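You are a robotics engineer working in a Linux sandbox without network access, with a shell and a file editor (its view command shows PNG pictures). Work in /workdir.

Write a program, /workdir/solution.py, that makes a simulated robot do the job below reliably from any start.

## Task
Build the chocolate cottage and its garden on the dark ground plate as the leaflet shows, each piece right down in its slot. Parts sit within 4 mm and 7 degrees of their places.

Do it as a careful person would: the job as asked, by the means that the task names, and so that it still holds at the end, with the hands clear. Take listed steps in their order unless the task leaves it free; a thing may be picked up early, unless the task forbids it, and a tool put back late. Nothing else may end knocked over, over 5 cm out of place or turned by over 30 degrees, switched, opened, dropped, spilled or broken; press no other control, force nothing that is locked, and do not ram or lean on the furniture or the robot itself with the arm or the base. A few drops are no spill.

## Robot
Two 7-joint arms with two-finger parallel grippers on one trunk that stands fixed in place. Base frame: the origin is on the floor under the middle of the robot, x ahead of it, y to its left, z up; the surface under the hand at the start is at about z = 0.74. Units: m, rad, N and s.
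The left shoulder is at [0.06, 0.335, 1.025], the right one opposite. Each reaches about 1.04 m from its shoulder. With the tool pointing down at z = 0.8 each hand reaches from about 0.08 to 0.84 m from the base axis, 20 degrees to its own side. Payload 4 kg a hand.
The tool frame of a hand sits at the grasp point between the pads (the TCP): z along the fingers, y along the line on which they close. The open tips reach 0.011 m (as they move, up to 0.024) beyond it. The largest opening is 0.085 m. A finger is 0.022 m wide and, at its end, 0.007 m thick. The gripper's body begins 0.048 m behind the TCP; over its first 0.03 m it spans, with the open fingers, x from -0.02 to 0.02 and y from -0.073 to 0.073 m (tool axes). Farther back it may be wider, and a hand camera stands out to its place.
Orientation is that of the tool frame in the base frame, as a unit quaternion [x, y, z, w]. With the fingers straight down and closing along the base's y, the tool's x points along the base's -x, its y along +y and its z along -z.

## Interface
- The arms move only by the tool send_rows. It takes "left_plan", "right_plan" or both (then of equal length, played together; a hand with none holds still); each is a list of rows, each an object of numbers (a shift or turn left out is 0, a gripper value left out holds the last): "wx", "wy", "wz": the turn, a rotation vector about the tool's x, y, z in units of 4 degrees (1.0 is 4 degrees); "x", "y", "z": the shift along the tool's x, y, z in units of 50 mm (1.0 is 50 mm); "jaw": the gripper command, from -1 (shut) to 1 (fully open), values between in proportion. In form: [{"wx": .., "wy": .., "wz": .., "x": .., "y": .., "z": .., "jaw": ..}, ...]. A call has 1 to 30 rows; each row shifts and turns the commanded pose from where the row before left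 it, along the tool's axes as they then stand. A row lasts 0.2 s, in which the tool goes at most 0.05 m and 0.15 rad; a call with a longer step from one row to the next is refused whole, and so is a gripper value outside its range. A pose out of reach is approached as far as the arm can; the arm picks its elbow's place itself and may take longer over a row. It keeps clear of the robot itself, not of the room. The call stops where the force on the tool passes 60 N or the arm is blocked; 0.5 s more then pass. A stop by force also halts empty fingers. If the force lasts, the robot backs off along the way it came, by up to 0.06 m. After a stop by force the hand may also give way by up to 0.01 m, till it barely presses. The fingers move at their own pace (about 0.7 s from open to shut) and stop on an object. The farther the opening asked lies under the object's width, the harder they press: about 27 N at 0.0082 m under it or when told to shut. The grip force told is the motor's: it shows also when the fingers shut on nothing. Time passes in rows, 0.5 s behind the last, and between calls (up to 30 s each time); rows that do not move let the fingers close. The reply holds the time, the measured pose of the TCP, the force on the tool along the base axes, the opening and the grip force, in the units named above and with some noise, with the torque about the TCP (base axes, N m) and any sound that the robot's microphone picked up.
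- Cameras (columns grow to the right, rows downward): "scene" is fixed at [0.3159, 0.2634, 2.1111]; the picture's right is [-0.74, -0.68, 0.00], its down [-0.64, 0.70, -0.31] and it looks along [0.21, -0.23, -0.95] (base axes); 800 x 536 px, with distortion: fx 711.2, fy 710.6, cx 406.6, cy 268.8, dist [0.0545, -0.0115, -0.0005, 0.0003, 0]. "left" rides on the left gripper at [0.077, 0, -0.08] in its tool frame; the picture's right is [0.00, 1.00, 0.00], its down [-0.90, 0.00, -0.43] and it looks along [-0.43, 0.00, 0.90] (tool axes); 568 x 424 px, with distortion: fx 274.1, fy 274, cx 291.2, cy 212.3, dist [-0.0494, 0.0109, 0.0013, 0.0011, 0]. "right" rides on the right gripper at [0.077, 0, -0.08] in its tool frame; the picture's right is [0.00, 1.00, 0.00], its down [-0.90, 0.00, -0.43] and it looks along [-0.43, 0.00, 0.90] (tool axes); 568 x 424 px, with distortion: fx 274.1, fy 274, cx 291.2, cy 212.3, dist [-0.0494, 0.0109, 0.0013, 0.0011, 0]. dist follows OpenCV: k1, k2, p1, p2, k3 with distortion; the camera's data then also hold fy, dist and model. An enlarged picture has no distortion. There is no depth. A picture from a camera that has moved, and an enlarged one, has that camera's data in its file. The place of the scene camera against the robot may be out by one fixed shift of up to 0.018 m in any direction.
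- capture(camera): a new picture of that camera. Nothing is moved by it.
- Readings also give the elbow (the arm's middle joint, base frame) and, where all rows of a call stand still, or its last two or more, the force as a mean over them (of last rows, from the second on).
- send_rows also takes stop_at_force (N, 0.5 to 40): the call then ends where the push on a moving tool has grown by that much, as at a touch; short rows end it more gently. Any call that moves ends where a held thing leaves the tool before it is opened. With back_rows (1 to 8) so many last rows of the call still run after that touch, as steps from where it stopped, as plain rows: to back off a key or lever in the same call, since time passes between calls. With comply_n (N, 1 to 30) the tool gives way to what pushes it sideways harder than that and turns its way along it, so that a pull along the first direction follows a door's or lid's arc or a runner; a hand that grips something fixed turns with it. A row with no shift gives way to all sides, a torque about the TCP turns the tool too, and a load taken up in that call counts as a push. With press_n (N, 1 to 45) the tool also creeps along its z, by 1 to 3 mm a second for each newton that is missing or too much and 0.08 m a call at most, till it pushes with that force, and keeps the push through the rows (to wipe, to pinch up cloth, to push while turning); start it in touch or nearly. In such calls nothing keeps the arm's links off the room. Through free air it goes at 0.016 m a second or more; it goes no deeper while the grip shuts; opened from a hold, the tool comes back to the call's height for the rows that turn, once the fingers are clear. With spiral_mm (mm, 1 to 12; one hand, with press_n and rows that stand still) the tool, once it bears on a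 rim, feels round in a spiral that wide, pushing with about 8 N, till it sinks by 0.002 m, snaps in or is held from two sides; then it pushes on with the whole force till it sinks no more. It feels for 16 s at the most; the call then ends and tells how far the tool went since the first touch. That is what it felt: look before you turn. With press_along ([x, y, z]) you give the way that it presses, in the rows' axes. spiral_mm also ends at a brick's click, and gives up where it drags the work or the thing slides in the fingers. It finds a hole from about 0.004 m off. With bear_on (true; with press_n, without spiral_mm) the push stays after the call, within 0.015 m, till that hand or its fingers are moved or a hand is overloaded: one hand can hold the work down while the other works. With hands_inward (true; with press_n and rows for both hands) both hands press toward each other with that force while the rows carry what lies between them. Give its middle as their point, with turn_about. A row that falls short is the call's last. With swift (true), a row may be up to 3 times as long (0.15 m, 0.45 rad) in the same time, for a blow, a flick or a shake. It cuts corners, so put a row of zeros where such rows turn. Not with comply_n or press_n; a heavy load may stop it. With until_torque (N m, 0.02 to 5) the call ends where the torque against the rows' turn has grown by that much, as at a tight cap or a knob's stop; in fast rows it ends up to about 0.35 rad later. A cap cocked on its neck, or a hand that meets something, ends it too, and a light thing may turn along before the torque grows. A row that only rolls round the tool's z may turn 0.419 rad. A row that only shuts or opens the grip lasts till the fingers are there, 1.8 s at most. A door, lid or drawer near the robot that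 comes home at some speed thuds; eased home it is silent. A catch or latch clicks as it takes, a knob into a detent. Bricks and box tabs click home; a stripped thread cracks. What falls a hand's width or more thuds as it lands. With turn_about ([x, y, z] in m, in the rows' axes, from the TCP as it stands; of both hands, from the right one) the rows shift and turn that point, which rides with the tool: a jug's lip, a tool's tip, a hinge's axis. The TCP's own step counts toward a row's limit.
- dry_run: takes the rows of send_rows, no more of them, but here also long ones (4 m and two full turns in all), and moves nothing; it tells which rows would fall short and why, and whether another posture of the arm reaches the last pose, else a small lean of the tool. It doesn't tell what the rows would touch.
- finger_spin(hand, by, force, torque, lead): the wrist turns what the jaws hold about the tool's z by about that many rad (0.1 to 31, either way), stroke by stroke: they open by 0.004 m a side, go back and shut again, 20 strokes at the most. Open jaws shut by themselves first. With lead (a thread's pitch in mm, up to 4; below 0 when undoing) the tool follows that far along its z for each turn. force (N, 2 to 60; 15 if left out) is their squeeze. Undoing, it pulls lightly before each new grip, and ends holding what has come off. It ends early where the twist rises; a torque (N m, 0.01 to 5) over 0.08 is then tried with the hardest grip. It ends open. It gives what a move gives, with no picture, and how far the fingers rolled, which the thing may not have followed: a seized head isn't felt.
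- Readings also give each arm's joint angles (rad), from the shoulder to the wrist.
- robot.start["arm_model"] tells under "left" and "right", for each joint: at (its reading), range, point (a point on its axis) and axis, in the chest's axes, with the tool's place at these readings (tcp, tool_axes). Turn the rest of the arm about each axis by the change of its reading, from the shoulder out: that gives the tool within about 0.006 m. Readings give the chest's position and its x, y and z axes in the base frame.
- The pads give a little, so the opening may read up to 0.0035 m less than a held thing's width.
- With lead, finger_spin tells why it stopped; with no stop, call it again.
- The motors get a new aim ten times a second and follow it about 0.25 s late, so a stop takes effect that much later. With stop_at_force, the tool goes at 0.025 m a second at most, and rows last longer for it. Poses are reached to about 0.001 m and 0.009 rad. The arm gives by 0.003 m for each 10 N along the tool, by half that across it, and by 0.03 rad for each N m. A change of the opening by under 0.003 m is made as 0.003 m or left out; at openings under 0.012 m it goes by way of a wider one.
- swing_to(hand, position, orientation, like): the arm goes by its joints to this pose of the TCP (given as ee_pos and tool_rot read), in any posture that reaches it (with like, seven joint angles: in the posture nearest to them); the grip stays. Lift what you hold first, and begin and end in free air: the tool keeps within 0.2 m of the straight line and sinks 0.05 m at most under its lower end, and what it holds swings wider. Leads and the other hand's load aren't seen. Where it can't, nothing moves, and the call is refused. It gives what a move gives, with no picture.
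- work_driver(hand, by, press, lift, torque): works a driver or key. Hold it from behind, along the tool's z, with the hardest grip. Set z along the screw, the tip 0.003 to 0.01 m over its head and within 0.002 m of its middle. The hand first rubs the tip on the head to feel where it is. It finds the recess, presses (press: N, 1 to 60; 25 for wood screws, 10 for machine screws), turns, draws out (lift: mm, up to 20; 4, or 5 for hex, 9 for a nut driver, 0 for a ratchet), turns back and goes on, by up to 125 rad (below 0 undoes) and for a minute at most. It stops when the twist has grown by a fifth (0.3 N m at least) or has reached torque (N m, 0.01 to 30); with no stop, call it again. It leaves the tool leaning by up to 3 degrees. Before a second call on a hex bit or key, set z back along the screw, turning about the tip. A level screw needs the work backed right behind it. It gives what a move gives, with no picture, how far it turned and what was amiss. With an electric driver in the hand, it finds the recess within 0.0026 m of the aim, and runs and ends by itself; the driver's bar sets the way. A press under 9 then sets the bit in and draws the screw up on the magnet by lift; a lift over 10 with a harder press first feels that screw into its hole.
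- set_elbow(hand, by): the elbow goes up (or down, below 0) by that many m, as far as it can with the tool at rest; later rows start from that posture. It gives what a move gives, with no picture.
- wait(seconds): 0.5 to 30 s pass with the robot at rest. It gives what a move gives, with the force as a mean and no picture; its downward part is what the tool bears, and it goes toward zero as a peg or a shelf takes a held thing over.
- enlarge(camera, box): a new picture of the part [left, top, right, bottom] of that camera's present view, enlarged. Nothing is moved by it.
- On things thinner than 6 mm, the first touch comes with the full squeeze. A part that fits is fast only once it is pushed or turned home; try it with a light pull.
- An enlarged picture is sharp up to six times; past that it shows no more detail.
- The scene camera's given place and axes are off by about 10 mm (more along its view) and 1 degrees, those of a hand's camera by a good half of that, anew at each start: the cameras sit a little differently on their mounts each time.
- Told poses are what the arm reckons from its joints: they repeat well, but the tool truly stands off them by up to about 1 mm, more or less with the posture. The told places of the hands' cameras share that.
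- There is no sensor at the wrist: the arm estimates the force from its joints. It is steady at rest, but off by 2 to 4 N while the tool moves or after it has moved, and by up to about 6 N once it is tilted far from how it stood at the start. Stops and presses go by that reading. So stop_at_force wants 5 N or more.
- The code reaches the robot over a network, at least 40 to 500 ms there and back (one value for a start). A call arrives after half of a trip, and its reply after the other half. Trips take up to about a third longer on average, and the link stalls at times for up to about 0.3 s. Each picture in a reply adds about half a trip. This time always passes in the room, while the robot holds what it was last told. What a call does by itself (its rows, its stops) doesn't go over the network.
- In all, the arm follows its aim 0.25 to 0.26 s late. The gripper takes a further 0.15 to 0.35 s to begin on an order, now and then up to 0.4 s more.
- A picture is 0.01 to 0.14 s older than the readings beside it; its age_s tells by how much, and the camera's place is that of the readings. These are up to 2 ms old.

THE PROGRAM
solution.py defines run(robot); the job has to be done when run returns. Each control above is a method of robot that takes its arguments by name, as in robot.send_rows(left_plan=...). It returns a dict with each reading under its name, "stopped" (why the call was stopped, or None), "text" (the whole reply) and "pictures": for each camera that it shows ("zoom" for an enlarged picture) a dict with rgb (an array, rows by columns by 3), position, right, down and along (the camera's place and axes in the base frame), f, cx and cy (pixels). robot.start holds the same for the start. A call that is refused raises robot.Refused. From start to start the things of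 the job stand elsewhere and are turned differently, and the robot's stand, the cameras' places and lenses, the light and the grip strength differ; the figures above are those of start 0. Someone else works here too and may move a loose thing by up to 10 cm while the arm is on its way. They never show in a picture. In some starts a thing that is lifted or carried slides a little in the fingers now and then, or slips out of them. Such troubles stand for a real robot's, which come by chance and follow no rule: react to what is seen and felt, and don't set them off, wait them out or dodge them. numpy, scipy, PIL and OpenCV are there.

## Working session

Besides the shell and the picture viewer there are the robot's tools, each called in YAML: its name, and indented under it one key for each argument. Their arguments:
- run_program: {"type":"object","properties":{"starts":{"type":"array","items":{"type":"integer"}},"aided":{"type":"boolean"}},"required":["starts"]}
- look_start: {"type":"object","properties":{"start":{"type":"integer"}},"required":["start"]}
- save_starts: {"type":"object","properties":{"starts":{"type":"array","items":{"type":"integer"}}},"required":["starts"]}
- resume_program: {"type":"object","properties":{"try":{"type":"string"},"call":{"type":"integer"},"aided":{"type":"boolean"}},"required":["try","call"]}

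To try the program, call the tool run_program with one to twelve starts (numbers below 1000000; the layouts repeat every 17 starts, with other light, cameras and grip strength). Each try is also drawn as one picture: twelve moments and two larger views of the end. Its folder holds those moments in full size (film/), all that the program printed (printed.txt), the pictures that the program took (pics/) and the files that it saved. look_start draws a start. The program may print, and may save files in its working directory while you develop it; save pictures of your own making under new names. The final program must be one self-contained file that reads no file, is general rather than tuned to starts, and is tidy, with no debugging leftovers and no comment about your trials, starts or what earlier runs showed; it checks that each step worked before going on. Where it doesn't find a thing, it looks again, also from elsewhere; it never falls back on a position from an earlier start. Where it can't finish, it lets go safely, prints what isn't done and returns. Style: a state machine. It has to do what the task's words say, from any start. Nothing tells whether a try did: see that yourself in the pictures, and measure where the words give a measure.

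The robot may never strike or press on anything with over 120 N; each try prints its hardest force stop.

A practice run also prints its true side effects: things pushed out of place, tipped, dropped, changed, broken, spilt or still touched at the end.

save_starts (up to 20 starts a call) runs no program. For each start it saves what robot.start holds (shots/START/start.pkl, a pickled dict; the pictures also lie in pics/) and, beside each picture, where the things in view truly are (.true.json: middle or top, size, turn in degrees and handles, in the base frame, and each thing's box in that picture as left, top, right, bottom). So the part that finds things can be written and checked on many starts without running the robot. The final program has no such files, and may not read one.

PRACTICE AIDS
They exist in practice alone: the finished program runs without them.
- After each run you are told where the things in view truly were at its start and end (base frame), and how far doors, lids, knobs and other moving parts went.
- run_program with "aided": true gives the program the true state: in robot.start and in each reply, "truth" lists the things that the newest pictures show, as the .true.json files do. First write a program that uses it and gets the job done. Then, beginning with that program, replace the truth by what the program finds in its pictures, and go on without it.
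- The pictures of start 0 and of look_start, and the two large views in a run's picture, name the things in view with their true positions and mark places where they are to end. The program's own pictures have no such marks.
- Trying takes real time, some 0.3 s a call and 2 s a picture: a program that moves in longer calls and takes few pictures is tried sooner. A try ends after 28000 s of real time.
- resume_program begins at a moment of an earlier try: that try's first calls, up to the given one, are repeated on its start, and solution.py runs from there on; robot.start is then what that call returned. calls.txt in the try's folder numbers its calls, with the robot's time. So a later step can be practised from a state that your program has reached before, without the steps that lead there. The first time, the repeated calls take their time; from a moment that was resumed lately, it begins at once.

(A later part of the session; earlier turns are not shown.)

```bash
cd /workdir && cat /tmp/drop2.txt | tail -n 200 | cut -c1-200; ps aux | grep python | head
```

```text
0 8 back gable [645.01 225.34  44.04] tilt 81 8.4 r w76 t35 b0 l w8 t45 b0 cpu 31
1 8 front gable [673.82 280.31  16.  ] tilt 90 5.3 l w76 t0 b0 r w8 t30 b0 cpu 5
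2 1 right wall [694.75  38.78  48.5 ] tilt 0 1.1 r w8 t30 b0 r w8 t30 b0 cpu 5
3 16 left wall [683.74 331.07  16.04] tilt 90 15.9 l w63 t0 b0 l w63 t0 b0 RELAY | 16.0 l w63 t0 b0 l w63 t0 b0 RELAY | 16.0 l w63 t0 b0 l w63 t0 b0 RELAY | 16.0 l w63 t0 b0 l w63 t0 b0 RELAY cpu 157
4 16 chimney [768.04 150.6   18.68] tilt 102 4.4 l w20 t34 b0 r w20 t15 b0 cpu 6
5 12 door [609.93 140.13  26.  ] tilt 0 1.8 l w26 t15 b0 l w26 t15 b0 cpu 3
6 15 right roof [ 725.37 -106.04   83.56] tilt 29 2.0 r w57 t35 b35 r w57 t42 b35 cpu 3
7 2 left roof [ 843.56 -277.44    8.75] tilt 0 9.9 r w57 t45 b0 l w57 t42 b0 cpu 3
8 8 chimney top [926.98 246.17   8.98] tilt 0 2.1 l w17 t45 b0 l w17 t45 b0 cpu 4
9 0 wafer roll [ 724.37 -508.23    5.45] tilt 90 3.2 r w11 t15 b0 r w11 t15 b0 cpu 3
10 2 toadstool stalk [579.89 -48.12   6.64] tilt 90 5.8 l w14 t0 b0 r w14 t15 b0 cpu 79
11 6 lower tree half [ 693.12 -314.18   10.88] tilt 100 5.7 r w28 t6 b0 l w6 t45 b0 cpu 7
12 6 toadstool hat [935.93 158.97   9.6 ] tilt 0 4.6 l w36 t45 b0 l w36 t45 b35 cpu 4
13 8 upper tree half [ 730.17 -278.41    3.  ] tilt 90 7.7 r w28 t30 b0 l w6 t30 b0 cpu 9
14 10 middle fence [ 591.47 -304.08   15.  ] tilt 90 6.5 r w46 t0 b0 l w6 t30 b0 cpu 9
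15 8 left fence [ 602.59 -299.94   30.5 ] tilt 0 0.8 r w6 t15 b0 r w6 t15 b0 cpu 3
16 3 right fence [ 696.48 -142.04   20.  ] tilt 90 8.6 r w46 t0 b0 l w46 t30 b0 cpu 25
17 14 back gable [795.23 119.16  12.44] tilt 92 NONE cpu 4
18 15 front gable [690.11  -4.19  65.15] tilt 0 0.6 r w8 t30 b0 r w8 t30 b0 cpu 2
19 16 right wall [606.18 236.14  37.48] tilt 90 4.6 l w63 t3 b0 r w8 t15 b0 cpu 17
20 4 left wall [723.08 149.99  15.15] tilt 75 12.1 l w63 t17 b0 r w8 t15 b0 cpu 9
21 16 chimney [840.07 219.34  16.1 ] tilt 98 3.7 l w20 t22 b0 r w20 t15 b0 cpu 10
22 6 door [595.63 194.03  15.  ] tilt 90 6.5 l w26 t15 b0 l w26 t75 b0 cpu 25
23 1 right roof [ 830.96 -279.92    8.75] tilt 0 1.8 r w57 t30 b0 r w57 t48 b35 cpu 1
24 16 left roof [ 821.68 -136.01   17.28] tilt 170 9.0 r w57 t41 b0 l w57 t42 b0 cpu 3
25 1 chimney top [844.13  53.28   8.92] tilt 90 8.5 l w17 t33 b0 l w17 t30 b0 RELAY | 3.7 l w17 t15 b0 l w17 t75 b0 cpu 90
26 5 wafer roll [688.42 -49.12 110.21] tilt 90 7.1 r w11 t15 b0 r w11 t15 b0 cpu 6
27 7 toadstool stalk [485.61  54.63   6.64] tilt 90 5.0 l w14 t45 b0 l w14 t45 b0 cpu 94
28 1 lower tree half [ 636.3  -344.24   39.41] tilt 56 3.9 l w6 t56 b35 l w6 t15 b0 cpu 4
29 0 toadstool hat [777.95 123.54   9.25] tilt 0 3.8 r w36 t45 b0 r w36 t45 b35 cpu 6
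30 15 upper tree half [ 718.97 -160.47   67.26] tilt 9 NONE cpu 10
31 4 middle fence [650.61   7.36  20.  ] tilt 90 8.0 r w46 t0 b0 l w6 t30 b0 cpu 22
32 2 left fence [ 582.46 -190.46    3.  ] tilt 90 7.7 r w46 t30 b0 l w6 t30 b0 cpu 16
33 6 right fence [ 546.8  -227.53    3.  ] tilt 90 5.6 r w46 t45 b0 r w46 t45 b0 cpu 12
34 1 back gable [645.13 249.02  44.23] tilt 128 6.0 r w8 t71 b35 l w8 t30 b0 cpu 37
35 13 front gable [810.55 161.07   4.  ] tilt 90 NONE cpu 1
36 11 right wall [621.24  93.38  16.27] tilt 73 5.1 l w63 t19 b0 r w8 t15 b0 cpu 5
37 0 left wall [684.87 128.97  32.59] tilt 2 1.2 l w8 t28 b0 l w8 t30 b0 cpu 2
38 13 chimney [657.   181.86  45.31] tilt 64 2.2 l w20 t4 b0 l w20 t60 b0 cpu 5
39 9 door [594.98 177.66  12.75] tilt 113 6.1 l w26 t8 b0 r w26 t15 b0 cpu 27
40 15 right roof [ 736.88 -123.29   99.59] tilt 60 NONE cpu 4
41 12 left roof [ 818.44 -243.02    8.78] tilt 0 9.1 r w57 t45 b0 l w57 t42 b0 cpu 5
42 10 chimney top [1211.77   14.36    8.92] tilt 90 NONE cpu 12
43 5 wafer roll [ 733.23 -453.65    5.45] tilt 90 3.1 r w11 t15 b0 r w11 t15 b0 cpu 4
44 2 toadstool stalk [608.   190.35  18.64] tilt 90 5.0 r w14 t60 b0 r w14 t30 b0 cpu 76
45 12 lower tree half [ 624.17 -107.86   33.82] tilt 98 4.5 r w6 t53 b35 l w6 t45 b0 cpu 3
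46 11 toadstool hat [ 539.74 -240.73   19.7 ] tilt 47 1.9 r w36 t22 b0 r w36 t45 b0 cpu 14
47 16 upper tree half [ 733.38 -249.23    3.  ] tilt 90 7.8 r w28 t0 b0 l w6 t30 b0 cpu 12
48 5 middle fence [ 566.04 -265.62   30.5 ] tilt 0 1.4 r w46 t0 b0 r w46 t0 b0 cpu 4
49 2 left fence [642.39 119.78  10.88] tilt 102 5.7 l w46 t14 b0 r w6 t30 b0 cpu 12
50 14 right fence [ 641.74 -104.33   20.  ] tilt 90 8.3 r w46 t0 b0 l w46 t30 b0 cpu 16
51 15 back gable [689.23 307.78  52.13] tilt 38 2.2 l w76 t7 b35 l w76 t45 b35 cpu 2
52 1 front gable [649.77 312.2   16.  ] tilt 90 6.2 l w76 t15 b0 l w76 t75 b35 cpu 28
53 5 right wall [547.54 303.1   13.63] tilt 105 6.2 l w63 t15 b0 r w8 t15 b0 cpu 12
54 15 left wall [582.95 276.35  16.04] tilt 90 7.4 l w63 t0 b0 r w8 t15 b0 cpu 14
55 14 chimney [756.25   0.66  71.53] tilt 31 1.6 r w20 t37 b35 r w20 t45 b0 cpu 6
56 4 door [585.18 194.11  15.01] tilt 90 6.4 l w26 t15 b0 l w26 t75 b0 cpu 14
57 4 right roof [730.01 -75.51 101.86] tilt 48 5.4 l w57 t53 b35 l w57 t48 b35 cpu 3
58 8 left roof [ 660.91 -217.07   17.64] tilt 175 9.6 r w57 t25 b0 l w57 t40 b0 cpu 2
59 9 chimney top [ 794.02 -198.65    8.92] tilt 90 3.7 r w17 t60 b0 r w17 t30 b0 cpu 3
60 15 wafer roll [ 704.88 -134.14   53.31] tilt 125 4.6 r w11 t50 b35 r w11 t15 b0 cpu 6
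61 5 toadstool stalk [670.14  68.13  23.65] tilt 90 5.3 l w14 t0 b0 r w14 t15 b0 cpu 62
62 14 lower tree half [ 650.78 -149.63   32.89] tilt 97 6.2 r w6 t62 b35 l w6 t45 b0 cpu 7
63 11 toadstool hat [818.81 167.14   9.24] tilt 0 3.9 r w36 t45 b0 r w36 t45 b0 cpu 6
64 12 upper tree half [ 725.25 -401.7    10.58] tilt 99 6.6 r w28 t7 b0 l w6 t30 b0 cpu 5
65 13 middle fence [633.75 -97.05  20.  ] tilt 90 6.9 r w46 t0 b0 l w6 t30 b0 cpu 9
66 0 left fence [ 577.93 -370.83   15.  ] tilt 90 6.2 r w46 t0 b0 l w6 t30 b0 cpu 14
67 16 right fence [ 624.26 -352.25   15.  ] tilt 90 7.9 r w46 t0 b0 l w46 t30 b0 cpu 26
68 2 back gable [621.31 308.2   50.29] tilt 42 2.5 l w76 t3 b35 l w76 t45 b35 cpu 2
69 13 front gable [772.16 205.34  14.41] tilt 94 6.4 l w76 t56 b0 r w8 t30 b0 cpu 3
70 10 right wall [565.62 282.58  43.5 ] tilt 0 1.5 l w8 t30 b0 l w8 t30 b0 cpu 3
71 12 left wall [701.3   33.21  21.02] tilt 90 7.7 r w63 t15 b0 l w8 t15 b0 cpu 4
72 9 chimney [827.26 240.4   19.24] tilt 99 3.8 l w20 t28 b35 r w20 t30 b0 cpu 12
73 0 door [580.76  93.22   3.01] tilt 90 6.1 r w26 t45 b0 r w26 t45 b0 cpu 18
74 9 right roof [ 755.53 -184.21   17.38] tilt 29 7.3 r w57 t56 b0 r w57 t45 b0 RELAY | 1.5 r w57 t15 b0 r w57 t42 b35 cpu 3
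75 8 left roof [ 634.86 -183.65   25.25] tilt 180 8.5 r w57 t0 b0 l w57 t40 b0 cpu 3
76 14 chimney top [853.97  49.81   8.99] tilt 0 2.4 r w17 t45 b0 r w17 t45 b0 cpu 8
77 15 wafer roll [ 810.8  -464.83    5.45] tilt 90 NONE cpu 5
78 13 toadstool stalk [695.52  93.21   6.64] tilt 90 6.2 l w14 t45 b0 l w14 t45 b0 RELAY | 1.0 r w14 t15 b0 r w14 t15 b0 cpu 83
79 6 lower tree half [ 605.42 -316.4    38.33] tilt 60 3.1 r w6 t58 b35 r w6 t30 b0 cpu 5
80 16 toadstool hat [817.67 106.66   9.6 ] tilt 180 4.6 l w36 t30 b0 r w36 t15 b0 cpu 17
81 5 upper tree half [676.08  38.1   35.28] tilt 102 4.1 l w6 t77 b35 l w6 t30 b0 cpu 2
82 6 middle fence [ 570.66 -329.43   15.  ] tilt 90 7.1 r w46 t0 b0 l w6 t30 b0 cpu 13
83 12 left fence [ 601.34 -174.44   25.7 ] tilt 125 3.9 r w6 t5 b0 l w6 t15 b0 cpu 8
84 2 right fence [ 653.02 -211.93    3.  ] tilt 90 7.9 r w46 t0 b0 l w46 t30 b0 cpu 16
85 5 back gable [659.02 319.81  48.74] tilt 44 2.0 l w76 t1 b0 l w76 t45 b35 cpu 4
86 10 front gable [782.35  60.48  15.72] tilt 86 5.6 l w76 t23 b0 r w8 t15 b0 cpu 4
87 3 right wall [567.46 285.82  41.58] tilt 27 8.3 r w8 t64 b35 l w8 t45 b0 cpu 6
88 0 left wall [642.61 319.06  16.01] tilt 90 16.0 l w63 t0 b0 l w63 t0 b0 RELAY | 16.2 l w63 t0 b0 l w63 t0 b0 RELAY | 16.2 l w63 t0 b0 l w63 t0 b0 RELAY | 16.2 l w63 t0 b0 l w63 t0 b0 RELAY cpu 140
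89 14 chimney [805.53   7.7   21.2 ] tilt 104 4.2 l w20 t32 b0 r w20 t15 b0 cpu 8
90 16 door [602.12 226.4   15.01] tilt 90 5.7 l w26 t60 b0 l w26 t30 b0 cpu 2
91 8 right roof [ 753.31 -288.78    8.8 ] tilt 0 1.5 r w57 t15 b0 r w57 t42 b35 cpu 1
92 2 left roof [720.87 -29.34  83.68] tilt 40 3.7 l w57 t40 b0 l w57 t40 b0 cpu 2
93 3 chimney top [770.89  61.12  25.92] tilt 90 6.3 l w17 t15 b0 l w17 t90 b0 cpu 80
94 7 wafer roll [ 821.06 -474.42    5.45] tilt 90 3.6 r w11 t30 b0 r w11 t30 b0 cpu 5
95 10 toadstool stalk [698.91 102.12   6.64] tilt 90 7.6 l w14 t0 b0 l w14 t0 b0 RELAY | 4.5 r w14 t45 b0 r w14 t45 b0 cpu 169
96 2 lower tree half [ 602.99 -221.93    8.16] tilt 94 5.7 r w28 t14 b0 l w6 t30 b0 cpu 7
97 15 toadstool hat [ 705.41 -165.81   26.6 ] tilt 180 8.4 l w36 t60 b0 r w36 t15 b0 cpu 21
98 8 upper tree half [ 609.2  -394.47   41.45] tilt 57 4.7 r w6 t59 b35 r w6 t15 b0 cpu 3
99 15 middle fence [591.67 -89.44   6.4 ] tilt 100 6.2 r w46 t40 b0 r w46 t60 b0 cpu 10
100 5 left fence [591.1  -29.04  20.  ] tilt 90 7.4 l w46 t15 b0 r w6 t30 b0 cpu 4
101 8 right fence [ 577.63 -309.91   15.  ] tilt 90 6.4 r w46 t45 b0 r w46 t45 b0 cpu 11
102 3 back gable [792.3    6.2   21.03] tilt 90 12.2 l w76 t45 b0 l w76 t45 b0 RELAY | 5.2 r w76 t30 b0 r w76 t60 b35 cpu 24
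103 1 front gable [755.61 326.06  20.31] tilt 85 7.0 l w76 t5 b35 l w76 t90 b35 cpu 29
104 5 right wall [539.81 311.15  12.7 ] tilt 103 6.6 l w63 t13 b0 r w8 t15 b0 cpu 16
105 5 left wall [588.52 297.51  16.04] tilt 90 6.8 l w63 t0 b0 r w8 t15 b0 cpu 11
106 5 chimney [768.69 133.37  15.13] tilt 97 3.6 l w20 t23 b0 r w20 t15 b0 cpu 5
107 11 door [583.6   40.47  16.55] tilt 119 7.6 l w26 t26 b0 r w26 t15 b0 cpu 21
108 2 right roof [ 743.12 -171.27   18.22] tilt 35 4.8 r w57 t35 b0 r w57 t40 b0 cpu 1
109 2 left roof [ 899.41 -365.47    8.75] tilt 0 9.0 r w57 t60 b0 l w57 t40 b0 cpu 3
110 7 chimney top [ 667.12 -160.43   25.92] tilt 90 5.1 r w17 t15 b0 r w17 t90 b0 cpu 41
111 11 wafer roll [ 699.64 -116.95   22.45] tilt 90 NONE cpu 5
112 8 toadstool stalk [ 662.05 -166.05   23.64] tilt 90 3.9 r w14 t45 b0 r w14 t45 b0 cpu 3
113 16 lower tree half [764.36  70.61  20.  ] tilt 90 9.3 l w28 t45 b0 r w6 t45 b0 cpu 4
114 5 toadstool hat [646.17 -94.91  37.26] tilt 61 NONE cpu 14
115 0 upper tree half [ 705.74 -150.47   60.19] tilt 43 3.7 r w6 t34 b35 r w6 t30 b0 cpu 3
116 5 middle fence [ 521.95 -189.89   18.5 ] tilt 180 4.1 r w6 t15 b0 l w6 t30 b0 cpu 13
117 3 left fence [ 587.06 -268.08   15.  ] tilt 90 6.4 r w46 t0 b0 l w6 t30 b0 cpu 9
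118 10 right fence [ 641.21 -305.81   15.  ] tilt 90 7.9 r w46 t0 b0 l w46 t30 b0 cpu 16
119 12 back gable [660.89  55.94  21.  ] tilt 90 6.0 l w76 t30 b0 l w76 t60 b35 cpu 11
120 16 front gable [702.97 353.77  16.  ] tilt 90 5.2 l w76 t0 b0 r w8 t30 b0 cpu 3
121 6 right wall [599.7  240.33  28.37] tilt 71 16.7 l w63 t28 b0 l w63 t15 b0 RELAY | 18.0 l w63 t30 b0 l w63 t30 b0 RELAY | 7.1 l w63 t15 b0 r w8 t15 b0 cpu 27
122 6 left wall [641.75 328.79  16.06] tilt 90 6.8 l w63 t0 b0 r w8 t15 b0 cpu 9
123 11 chimney [741.48 211.14  67.5 ] tilt 0 1.3 l w20 t30 b0 l w20 t30 b0 cpu 3
124 5 door [641.57 120.1    6.22] tilt 84 6.8 l w26 t9 b0 l w26 t75 b0 cpu 15
125 6 right roof [ 779.19 -266.47    8.76] tilt 0 1.5 r w57 t15 b0 r w57 t42 b35 cpu 2
126 14 left roof [ 778.9  -238.69    8.75] tilt 0 9.0 r w57 t15 b0 r w57 t15 b0 RELAY | 5.4 r w57 t30 b0 r w57 t48 b35 cpu 4
127 13 chimney top [780.02  79.12   8.92] tilt 90 6.0 l w17 t15 b0 l w17 t90 b0 cpu 36
128 9 wafer roll [ 712.57 -229.01    5.45] tilt 90 3.1 r w11 t15 b0 r w11 t15 b0 cpu 7
129 14 toadstool stalk [682.72 156.12  28.5 ] tilt 0 1.7 r w14 t30 b0 r w14 t30 b0 cpu 13
130 9 lower tree half [658.06  17.59  20.  ] tilt 90 NONE cpu 0
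131 10 toadstool hat [720.27 -13.46  26.25] tilt 0 NONE cpu 10
132 2 upper tree half [ 610.9  -367.79   39.39] tilt 62 7.0 r w6 t71 b35 l w6 t30 b0 cpu 17
133 7 middle fence [ 586.43 -322.3    15.  ] tilt 90 6.6 r w46 t0 b0 l w6 t30 b0 cpu 11
134 15 left fence [ 647.53 -351.92   15.  ] tilt 90 15.2 r w46 t0 b0 r w46 t0 b0 RELAY | 6.6 r w46 t0 b0 l w6 t30 b0 cpu 20
135 12 right fence [ 567.85 -211.29    3.  ] tilt 90 6.4 r w46 t45 b0 r w46 t45 b0 cpu 14
136 15 back gable [654.35 295.83  48.9 ] tilt 44 2.4 l w76 t1 b35 l w76 t45 b35 cpu 2
137 9 front gable [680.84 252.82  16.  ] tilt 90 5.9 l w76 t0 b0 r w8 t30 b0 cpu 6
138 2 right wall [539.95 228.8   16.06] tilt 90 6.5 l w63 t0 b0 r w8 t15 b0 cpu 4
139 2 left wall [724.96  74.45  20.99] tilt 98 7.4 l w63 t20 b0 r w8 t15 b0 cpu 10
140 3 chimney [815.15  42.63  24.36] tilt 108 10.8 r w20 t27 b0 r w20 t45 b0 RELAY | 3.1 r w20 t30 b0 r w20 t60 b0 cpu 48
141 14 door [626.94 140.49  38.  ] tilt 0 2.0 l w26 t15 b0 l w26 t15 b0 cpu 2
142 6 right roof [ 783.95 -264.35    8.76] tilt 0 1.5 r w57 t15 b0 r w57 t42 b35 cpu 1
143 16 left roof [ 828.04 -264.9     8.76] tilt 0 6.9 r w57 t30 b0 r w57 t30 b0 RELAY | 3.3 l w57 t15 b0 l w57 t42 b35 cpu 5
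144 16 chimney top [974.32 277.71   9.11] tilt 0 2.3 l w17 t45 b0 l w17 t45 b0 cpu 3
145 4 wafer roll [ 743.78 -316.27    5.45] tilt 90 4.5 r w11 t15 b0 r w11 t15 b0 cpu 3
146 16 toadstool stalk [655.12 119.86   6.64] tilt 90 8.5 l w14 t15 b0 l w14 t0 b0 RELAY | 4.1 r w14 t45 b0 r w14 t45 b0 cpu 71
147 12 lower tree half [ 715.82 -291.72    9.94] tilt 99 5.7 r w28 t6 b0 l w6 t45 b0 cpu 6
148 3 toadstool hat [768.49  19.69  26.25] tilt 0 NONE cpu 7
149 11 upper tree half [ 580.73 -426.71   16.64] tilt 100 6.4 r w6 t42 b35 l w6 t30 b0 cpu 7
150 7 middle fence [610.44 -39.56  20.  ] tilt 90 6.9 r w46 t0 b0 l w6 t30 b0 cpu 8
151 7 left fence [ 626.04 -418.21   15.  ] tilt 90 6.5 r w46 t0 b0 l w6 t30 b0 cpu 8
152 3 right fence [ 612.77 -372.52   30.5 ] tilt 0 1.0 r w6 t15 b0 r w6 t15 b0 cpu 2
153 13 back gable [810.15  83.5   13.02] tilt 101 6.1 l w76 t35 b0 r w8 t45 b0 cpu 14
154 12 front gable [595.45  38.88  21.  ] tilt 90 5.8 l w76 t0 b0 r w8 t30 b0 cpu 8
155 1 right wall [748.25 -64.61  74.29] tilt 29 1.3 r w8 t43 b0 r w8 t15 b0 cpu 2
156 15 left wall [627.6  285.31  43.52] tilt 0 1.1 l w8 t30 b0 l w8 t30 b0 cpu 1
157 2 chimney [691.14 127.65  19.25] tilt 101 3.9 l w20 t19 b0 r w20 t30 b0 cpu 23
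158 7 door [542.07  81.17   3.  ] tilt 90 6.8 r w26 t45 b0 r w26 t45 b0 cpu 2
159 6 right roof [ 778.71 -261.3     8.75] tilt 0 1.5 r w57 t15 b0 r w57 t42 b35 cpu 1
160 0 left roof [ 811.74 -320.17    8.77] tilt 0 6.8 r w57 t15 b0 r w57 t15 b0 RELAY | 3.5 l w57 t15 b0 l w57 t42 b0 cpu 6
161 4 chimney top [838.61  38.34   8.92] tilt 90 9.4 l w17 t33 b0 l w17 t30 b0 RELAY | 3.5 r w17 t60 b0 r w17 t30 b0 cpu 47
162 1 wafer roll [755.54 -73.98  49.96] tilt 121 NONE cpu 5
agent     7392  0.0  0.0   4320  2676 ?        S    08:13   0:00 grep python
```

```bash
cd /workdir && cat src/i_job.py
```

```text
# ---------------------------------------------------------------- the job

GATE = 2.5 * MM                 # a piece is lined up this far over a gap that it has to enter
IN_LINE = 0.6 * MM
PUSHES = ((7, 1.3 * MM), (12, 2.5 * MM))        # force, and how near to its goal it has to bring the piece
NUDGES = np.array([(0, 0), (0, 0), (0, 0), (0, 1), (0, -1), (1, 0), (-1, 0), (1, 1), (-1, -1), (1, -1), (-1, 1)]) * 0.8 * MM
TRIES = 30                      # so often it may choose anew or recover before it gives up, unless it gets further


class State(Enum):
    SURVEY = auto()
    CHOOSE = auto()
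    LOCATE = auto()
    PICK = auto()
    HAND_OVER = auto()
    SET_DOWN = auto()
    CARRY = auto()
    ALIGN = auto()
    INSERT = auto()
    RELEASE = auto()
    CHECK = auto()
    INSPECT = auto()
    RECOVER = auto()
    GIVE_UP = auto()
    DONE = auto()


class Job:
    """The state machine: each state is the method of its name, and gives the next state."""

    def __init__(self, robot):
        self.cell, self.steps = Cell(robot), leaflet_steps()
        self.state, self.failed, self.tries, self.fewest = State.SURVEY, None, 0, len(self.steps)
        self.step, self.plan, self.stage, self.pecks = self.steps[0], None, 0, 0

    def run(self):
        while self.state is not State.DONE:
            self.tries += self.state in (State.CHOOSE, State.RECOVER)
            self.state = self.state if self.tries <= TRIES else State.GIVE_UP
            try:
                self.state = getattr(self, self.state.name.lower())()
            except Setback as setback:
                print(f"Setback in {self.state.name}: {setback}")
                self.state, self.failed = State.RECOVER, self.state

    def seated(self, step):
        """The piece that sits in the step's seat, if there is one."""
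        seat = self.cell.plate.pose @ step.seat
        pieces = [thing for thing in self.cell.family(self.cell.plate) if thing.kind is step.kind]
        return next((piece for piece in pieces if step.kind.sits_at(piece.pose, seat)), None)

    @property
    def todo(self):
        return [step for step in self.steps if not self.seated(step)]

    @property
    def seat(self):
        """Where the piece of this step is let go."""
        return raised(self.cell.plate.pose @ self.step.seat, self.step.let_go * MM)

    @property
    def narrows(self):
        """The heights of the gaps that the piece has yet to enter."""
        return [height * MM for height in self.step.narrows[self.stage:]]

    @property
    def onward(self):
        """The state in which the plan goes on with the piece in a hand."""
        return State.HAND_OVER if self.plan.meeting else State.SET_DOWN if self.plan.relayed else State.CARRY

    # ------------------------------------------------------------ finding and choosing

    def survey(self):
        cell = self.cell
        if cell.doubt == MOUNT_DOUBT:
            cell.search([cell.plate])
            cell.calibrate()
        cell.search([thing for thing in cell.missing if thing not in cell.strays])
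        for piece in [thing for thing in cell.missing if thing in cell.strays]:
            cell.hunt(piece)
        return State.CHOOSE

    def choose(self):
        cell, todo = self.cell, self.todo
        if cell.missing:
            return State.SURVEY
        if not todo:
            return State.INSPECT
        held, placed = [arm.load for arm in cell.arms.values() if arm.load], [self.seated(step) for step in self.steps]
        self.step = next((step for step in todo if held and step.kind is held[0].kind), todo[0])
        spare = sorted((t for t in cell.things if t.kind is self.step.kind and t not in placed), key=lambda t: t.middle[0])
        for least in LEAST_ROOMS:
            self.plan = None
            for piece in held or [thing for thing in spare if thing in cell.strays] or spare:
                if price(self.plan) > GOOD_COST:
                    self.plan = cheapest([self.plan, Planner(cell, piece, self.seat, least).plan()])
            if self.plan:
                return State.LOCATE if self.plan.pick else self.onward
        raise Setback(f"no grip takes the {self.step.name} to its place")

    def locate(self):
        """Looks at the piece from right above its grip."""
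        cell, piece, arm, way = self.cell, self.plan.piece, self.plan.picker, self.plan.pick
        tool, root = way.tool(piece.kind, piece.pose), piece.chain[0]
        hover = raised(tool @ shift(-0.045 * Z), way.rise)
        if arm.model.spare_reach(hover) < 0.012:
            hover = raised(tool @ shift(-way.back * Z), way.rise)
        arm.set_jaws(FULL_OPENING)
        if not cell.router(arm).arms_are_apart(way.posture, [tool, raised(tool, way.rise), hover]):
            cell.park(cell.other(arm))
        cell.travel(arm, hover, way.posture)
        view = cell.look(arm, halo(piece.shape, piece.pose, 0.02 if root is piece else 0.05))
        if cell.register([view], root, 4) < (0.5 if root in cell.strays else SURE):
            cell.lose(root)
            raise Setback(f"the {root.kind.name} is not where it was")
        if root is not piece and agreement([view], [piece])[0] < 0.65 and not cell.recheck(piece, piece.pose, [view]):
            raise Setback(f"the {piece.kind.name} is not where it was")
        distance, angle = gap(tool, way.tool(piece.kind, piece.pose))
        stayed = gap(arm.tool, hover)[0] < 5 * MM
        return State.PICK if stayed and distance < 8 * MM and angle < 6 * DEG else State.CHOOSE

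    # ------------------------------------------------------------ taking

    def pick(self):
        piece, arm, way = self.plan.piece, self.plan.picker, self.plan.pick
        tool = way.tool(piece.kind, piece.pose)
        off = tool @ shift(-way.back * Z)
        arm.set_jaws(way.width + 2 * PICK_GAP)
        arm.go(raised(off, way.rise))
        arm.way_out = way.back, tool[2, 3] + way.rise
        arm.go(raised(off, 0.04 * (not way.back)), pace=4 * MM, stop_at_force=10)
        view = self.cell.look(arm, halo(piece.shape, piece.pose, 0.02))
        fit([view], [view.station], self.cell.family(piece.chain[0]))
        share, count = agreement([view], [piece])
        if share < 0.35 and count > 15:
            self.cell.lose(piece.chain[0])
            raise Setback(f"the {piece.kind.name} is no longer where it was")
        arm.go(raised(off, 0.012 * (not way.back)), tool, pace=4 * MM, stop_at_force=10)
        arm.settle(tool)
        arm.grip(piece, way)
        arm.withdraw()
        return self.onward

    def hand_over(self):
        cell, plan = self.cell, self.plan
        piece, giver, taker, way, meet = plan.piece, plan.picker, plan.placer, plan.place, plan.meeting
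        taker.set_jaws(FULL_OPENING)
        cell.travel(giver, meet.part @ meet.grips[giver.hand], meet.postures[giver.hand][-1])
        offered = piece.kind.nearest(piece.pose, meet.part)
        piece.put(offered, giver.station)
        giver.note_grip()
        if not cell.reach(taker, offered @ way.grip @ shift(-PASS_BACK * Z), meet.postures[taker.hand][0], 3 * MM):
            raise Setback("the hands find no way to meet")
        views = [cell.look(arm, halo(piece.shape, piece.pose, 0.02)) for arm in (giver, taker)]
        self.find_in_hand(giver, views, [view.station for view in views], [])
        tool = taker.told(piece.pose @ way.grip)
        distance, angle = gap(offered @ way.grip, piece.pose @ way.grip)
        grips, widths = {giver.hand: inv(piece.local), taker.hand: way.grip}, {giver.hand: giver.width, taker.hand: way.width}
        if distance > 0.02 or angle > 10 * DEG or not hands_fit(piece.kind, grips, widths, least=MM):
            return State.CHOOSE
        taker.set_jaws(way.width + 2 * PICK_GAP)
        taker.go(tool @ shift(-0.045 * Z))
        taker.way_out = PASS_BACK, 0
        taker.go(tool, pace=4 * MM, stop_at_force=10)
        taker.settle(tool)
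        taker.grip(piece, way)
        taker.way_out, giver.way_out = None, taker.way_out
        giver.let_go(PICK_GAP)
        giver.withdraw()
        plan.picker, plan.pick, plan.meeting = taker, None, None
        return State.CARRY

    @staticmethod
    def find_in_hand(arm, views, frames, others):
        """Finds the held piece's pose in the hand, together with the frames that place the other things."""
        piece = arm.load
        slid = refind(views, piece, arm.slips) > arm.slips[0][0]
        fit(views, frames + [piece], others + [piece], searches=0)
        share, count = agreement(views, [piece])
        if share < 0.25 and count > 20:
            raise Setback(f"the {piece.kind.name} is not seen in the hand")
        seen = share > 0.75 and count > 20
        if seen or slid:
            arm.slips = SLIPS[not seen:]
            arm.note_grip()

    # ------------------------------------------------------------ placing

    def can_leave(self, part, gap_):
        """Whether the hand, holding the piece as it now does, can leave it at this pose."""
        arm, way = self.plan.placer, self.plan.place
        tool, things = part @ inv(arm.load.local), self.cell.things + [self.cell.table]
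        distance, angle = gap(tool, part @ way.grip)
        room = clearance(hand_at(way.width + 2 * gap_).skin, tool, things, 2 * MM)[0]
        return room > -0.5 * MM and arm.model.spare_reach(tool) > 0.004 and distance < 0.025 and angle < 15 * DEG

    def set_down(self):
        """Leaves the piece on the table, to be gripped anew."""
        cell, piece, arm, way = self.cell, self.plan.piece, self.plan.placer, self.plan.place
        cell.travel(arm, raised(way.part @ way.grip, way.rise), way.posture)
        self.find_in_hand(arm, [cell.look(arm, halo(piece.shape, piece.pose, 0.02))], [], [])
        if not self.can_leave(way.part, PICK_GAP):
            return State.CHOOSE
        arm.way_out = way.back, (way.part @ way.grip)[2, 3] + way.rise
        arm.set_down(way.part @ inv(piece.local))
        piece.put(way.part)
        cell.strays.add(piece)
        arm.withdraw()
        return State.CHOOSE

    def carry(self):
        cell, piece, arm, way = self.cell, self.plan.piece, self.plan.placer, self.plan.place
        part = piece.kind.nearest(self.seat, way.part)
        tool = part @ inv(piece.local)
        cell.travel(arm, raised(tool, way.rise), way.posture)
        self.stage, self.pecks = 0, 0
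        cell.other(arm).set_jaws(FULL_OPENING)
        path = [tool, raised(tool, way.rise / 2), raised(tool @ shift(-way.back * Z), way.rise)]
        cell.watch(arm, raised(part, self.narrows[-1] + GATE), path)
        arm.way_out = way.back, arm.tool[2, 3]
        self.measure(wide=True)
        return State.ALIGN

    def measure(self, wide=False):
        """Finds the plate and the held piece with both cameras."""
        cell, piece, arm = self.cell, self.plan.piece, self.plan.placer
        around = np.vstack([halo(piece.shape, piece.pose, 0.015), halo(piece.shape, self.seat, 0.04)])
        views = [cell.look(each, around) for each in (arm, cell.other(arm))]
        cell.find_plate(views, 4 if wide else 1.5)
        self.find_in_hand(arm, views, [cell.plate] + [view.station for view in views], cell.family(cell.plate))

    def offset(self):
        """The seat that the held piece is meant for, its height over it, and how far its lower edge strays from it."""
        piece, seats = self.plan.piece, self.step.slants[self.stage:] + (self.step.seat,)
        seat = piece.kind.nearest(self.cell.plate.pose @ seats[0], piece.pose)
        if piece.kind.turns == ROUND:
            seat = pose(aimed(Z, piece.pose[:3, 0]), seat[:3, 3])
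        seat = shift(np.r_[NUDGES[self.pecks], 0] @ self.cell.plate.pose[:3, :3].T) @ seat
        errors = piece.corners - apply(seat, piece.shape.corners)
        heights = apply(seat, piece.shape.corners)[:, 2] - seat[2, 3]
        stray = np.linalg.norm(errors[:, :2], axis=1) / (1 + np.maximum(heights - self.narrows[0], 0) / 0.03)
        return seat, errors[:, 2].mean(), stray.max()

    def align(self):
        """Lines the piece up over the next gap."""
        piece, arm, gate = self.plan.piece, self.plan.placer, self.narrows[0] + GATE
        for attempt in range(6):
            if not self.can_leave(piece.kind.nearest(self.seat, self.plan.place.part), RELEASE_GAP):
                arm.withdraw()
                return State.CHOOSE
            seat, height, stray = self.offset()
            if abs(height - gate) < 1.5 * MM and stray < (IN_LINE + 0.15 * MM * attempt) * self.step.leeway:
                return State.INSERT
            level = blend(piece.pose, raised(seat, height), 1 if stray > 2 * MM else 0.7)
            target = arm.told(raised(level, gate - height) @ inv(piece.local))
            if height > gate + 6 * MM:
                arm.go(raised(target, height - gate), pace=5 * MM)
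                arm.go(target, pace=4 * MM, stop_at_force=10)
                arm.settle(target)
            else:
                arm.go(*[raised(arm.tool, gate - height)] * bool(height < gate - MM), target, pace=3 * MM)
            self.measure()
        raise Setback(f"the {self.step.name} does not come in line")

    def insert(self):
        """Lowers the piece through the gap; where it stands on the rim, it is lined up anew."""
        arm, narrow = self.plan.placer, self.narrows[0]
        goal = self.narrows[1] + GATE if len(self.narrows) > 1 else self.step.let_go * MM
        for force, home in PUSHES:
            drop = self.offset()[1] - (goal or -1.5 * MM)
            arm.follow(line(arm.tool, raised(arm.tool, -drop), 2 * MM), stop_at_force=force)
            self.measure()
            _, height, stray = self.offset()
            if height < goal + home:
                self.stage, self.pecks = self.stage + 1, 0
                return State.ALIGN if self.narrows else State.RELEASE
            if height > narrow - 2.5 * MM or stray > 1.5 * MM * self.step.leeway:
                break
        self.pecks += 1
        if self.pecks == len(NUDGES):
            raise Setback(f"the {self.step.name} does not go in")
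        return State.ALIGN

    def release(self):
        piece, arm = self.plan.piece, self.plan.placer
        piece.put(raised(piece.pose, -self.step.let_go * MM), self.cell.plate)
        arm.let_go(RELEASE_GAP)
        arm.withdraw()
        return State.CHECK

    def check(self):
        """Makes sure of the piece just placed, and of the earlier ones that show beside it."""
        cell, piece, arm = self.cell, self.plan.piece, self.plan.placer
        arm.set_jaws(FULL_OPENING)
        views = [cell.look(each, halo(piece.shape, piece.pose, 0.04)) for each in (arm, cell.other(arm))]
        cell.register(views, cell.plate, 2, without=piece)
        if not cell.recheck(piece, cell.plate.pose @ self.step.seat, views):
            raise Setback(f"the {self.step.name} is not in its place")
        print(f"The {self.step.name} is in its place.")
        cell.strays.discard(piece)
        cell.review(views, [thing for thing in cell.family(cell.plate) if thing is not piece])
        if len(self.todo) < self.fewest:
            self.tries, self.fewest = 0, len(self.todo)
        for each in cell.arms.values():
            each.model.shunned.clear()
        return State.CHOOSE

    # ------------------------------------------------------------ ending

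    def inspect(self):
        """Looks the finished work over from four sides, and takes the hands away."""
        cell, views = self.cell, []
        for arm in cell.arms.values():
            for azimuth in (5, 80):
                if cell.face(arm, cell.plate.middle + 0.04 * Z, 0.28, 38, azimuth):
                    views.append(cell.look(arm, np.vstack([thing.corners for thing in cell.family(cell.plate)])))
            cell.park(arm)
        cell.find_plate(views, 4)
        for step in self.steps:
            piece = self.seated(step)
            if not (piece and cell.recheck(piece, cell.plate.pose @ step.seat, views)):
                raise Setback(f"the {step.name} is not in its place")
        for arm in cell.arms.values():
            cell.park(arm)
        print("The cottage and its garden are built.")
        return State.DONE

    def recover(self):
        """Notes what was lost, or else which postures did not serve, and takes the hands out of narrow places."""
        cell = self.cell
        for arm in cell.arms.values():
            arm.slips = SLIPS[1:]
            if arm.load and not arm.holds(arm.load.kind):
                cell.lose(arm.load, astray=True)
                arm.load = None
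        for arm, posture in () if cell.missing else self.postures_tried():
            arm.model.shunned.append(posture)
        if self.failed is State.PICK and self.plan.piece in cell.things:
            cell.lose(self.plan.piece, astray=True)
        for arm in cell.arms.values():
            arm.withdraw()
            if arm.load and self.failed is State.CHOOSE:
                cell.lay_down(arm)
        return State.CHOOSE

    def postures_tried(self):
        plan = self.plan
        if self.failed in (State.LOCATE, State.PICK):
            return [(plan.picker, plan.pick.posture)]
        if self.failed is State.HAND_OVER and plan.meeting:
            return [(self.cell.arms[hand], track[0]) for hand, track in plan.meeting.postures.items()]
        if self.failed in (State.SET_DOWN, State.CARRY, State.ALIGN, State.INSERT):
            watcher = self.cell.other(plan.placer)
            return [(plan.placer, plan.place.posture), (watcher, watcher.joints)]
        return []

    def give_up(self):
        """Lays down what the hands hold, and takes them away."""
        for arm in self.cell.arms.values():
            try:
                arm.withdraw()
                if arm.load and arm.holds(arm.load.kind):
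                    self.cell.lay_down(arm)
                self.cell.park(arm)
            except Setback as setback:
                print(f"The {arm.hand} hand stays where it is: {setback}")
        print("Not done: " + (", ".join(step.name for step in self.todo) or "the last look at the finished work"))
        return State.DONE


def run(robot):
    Job(robot).run()
```

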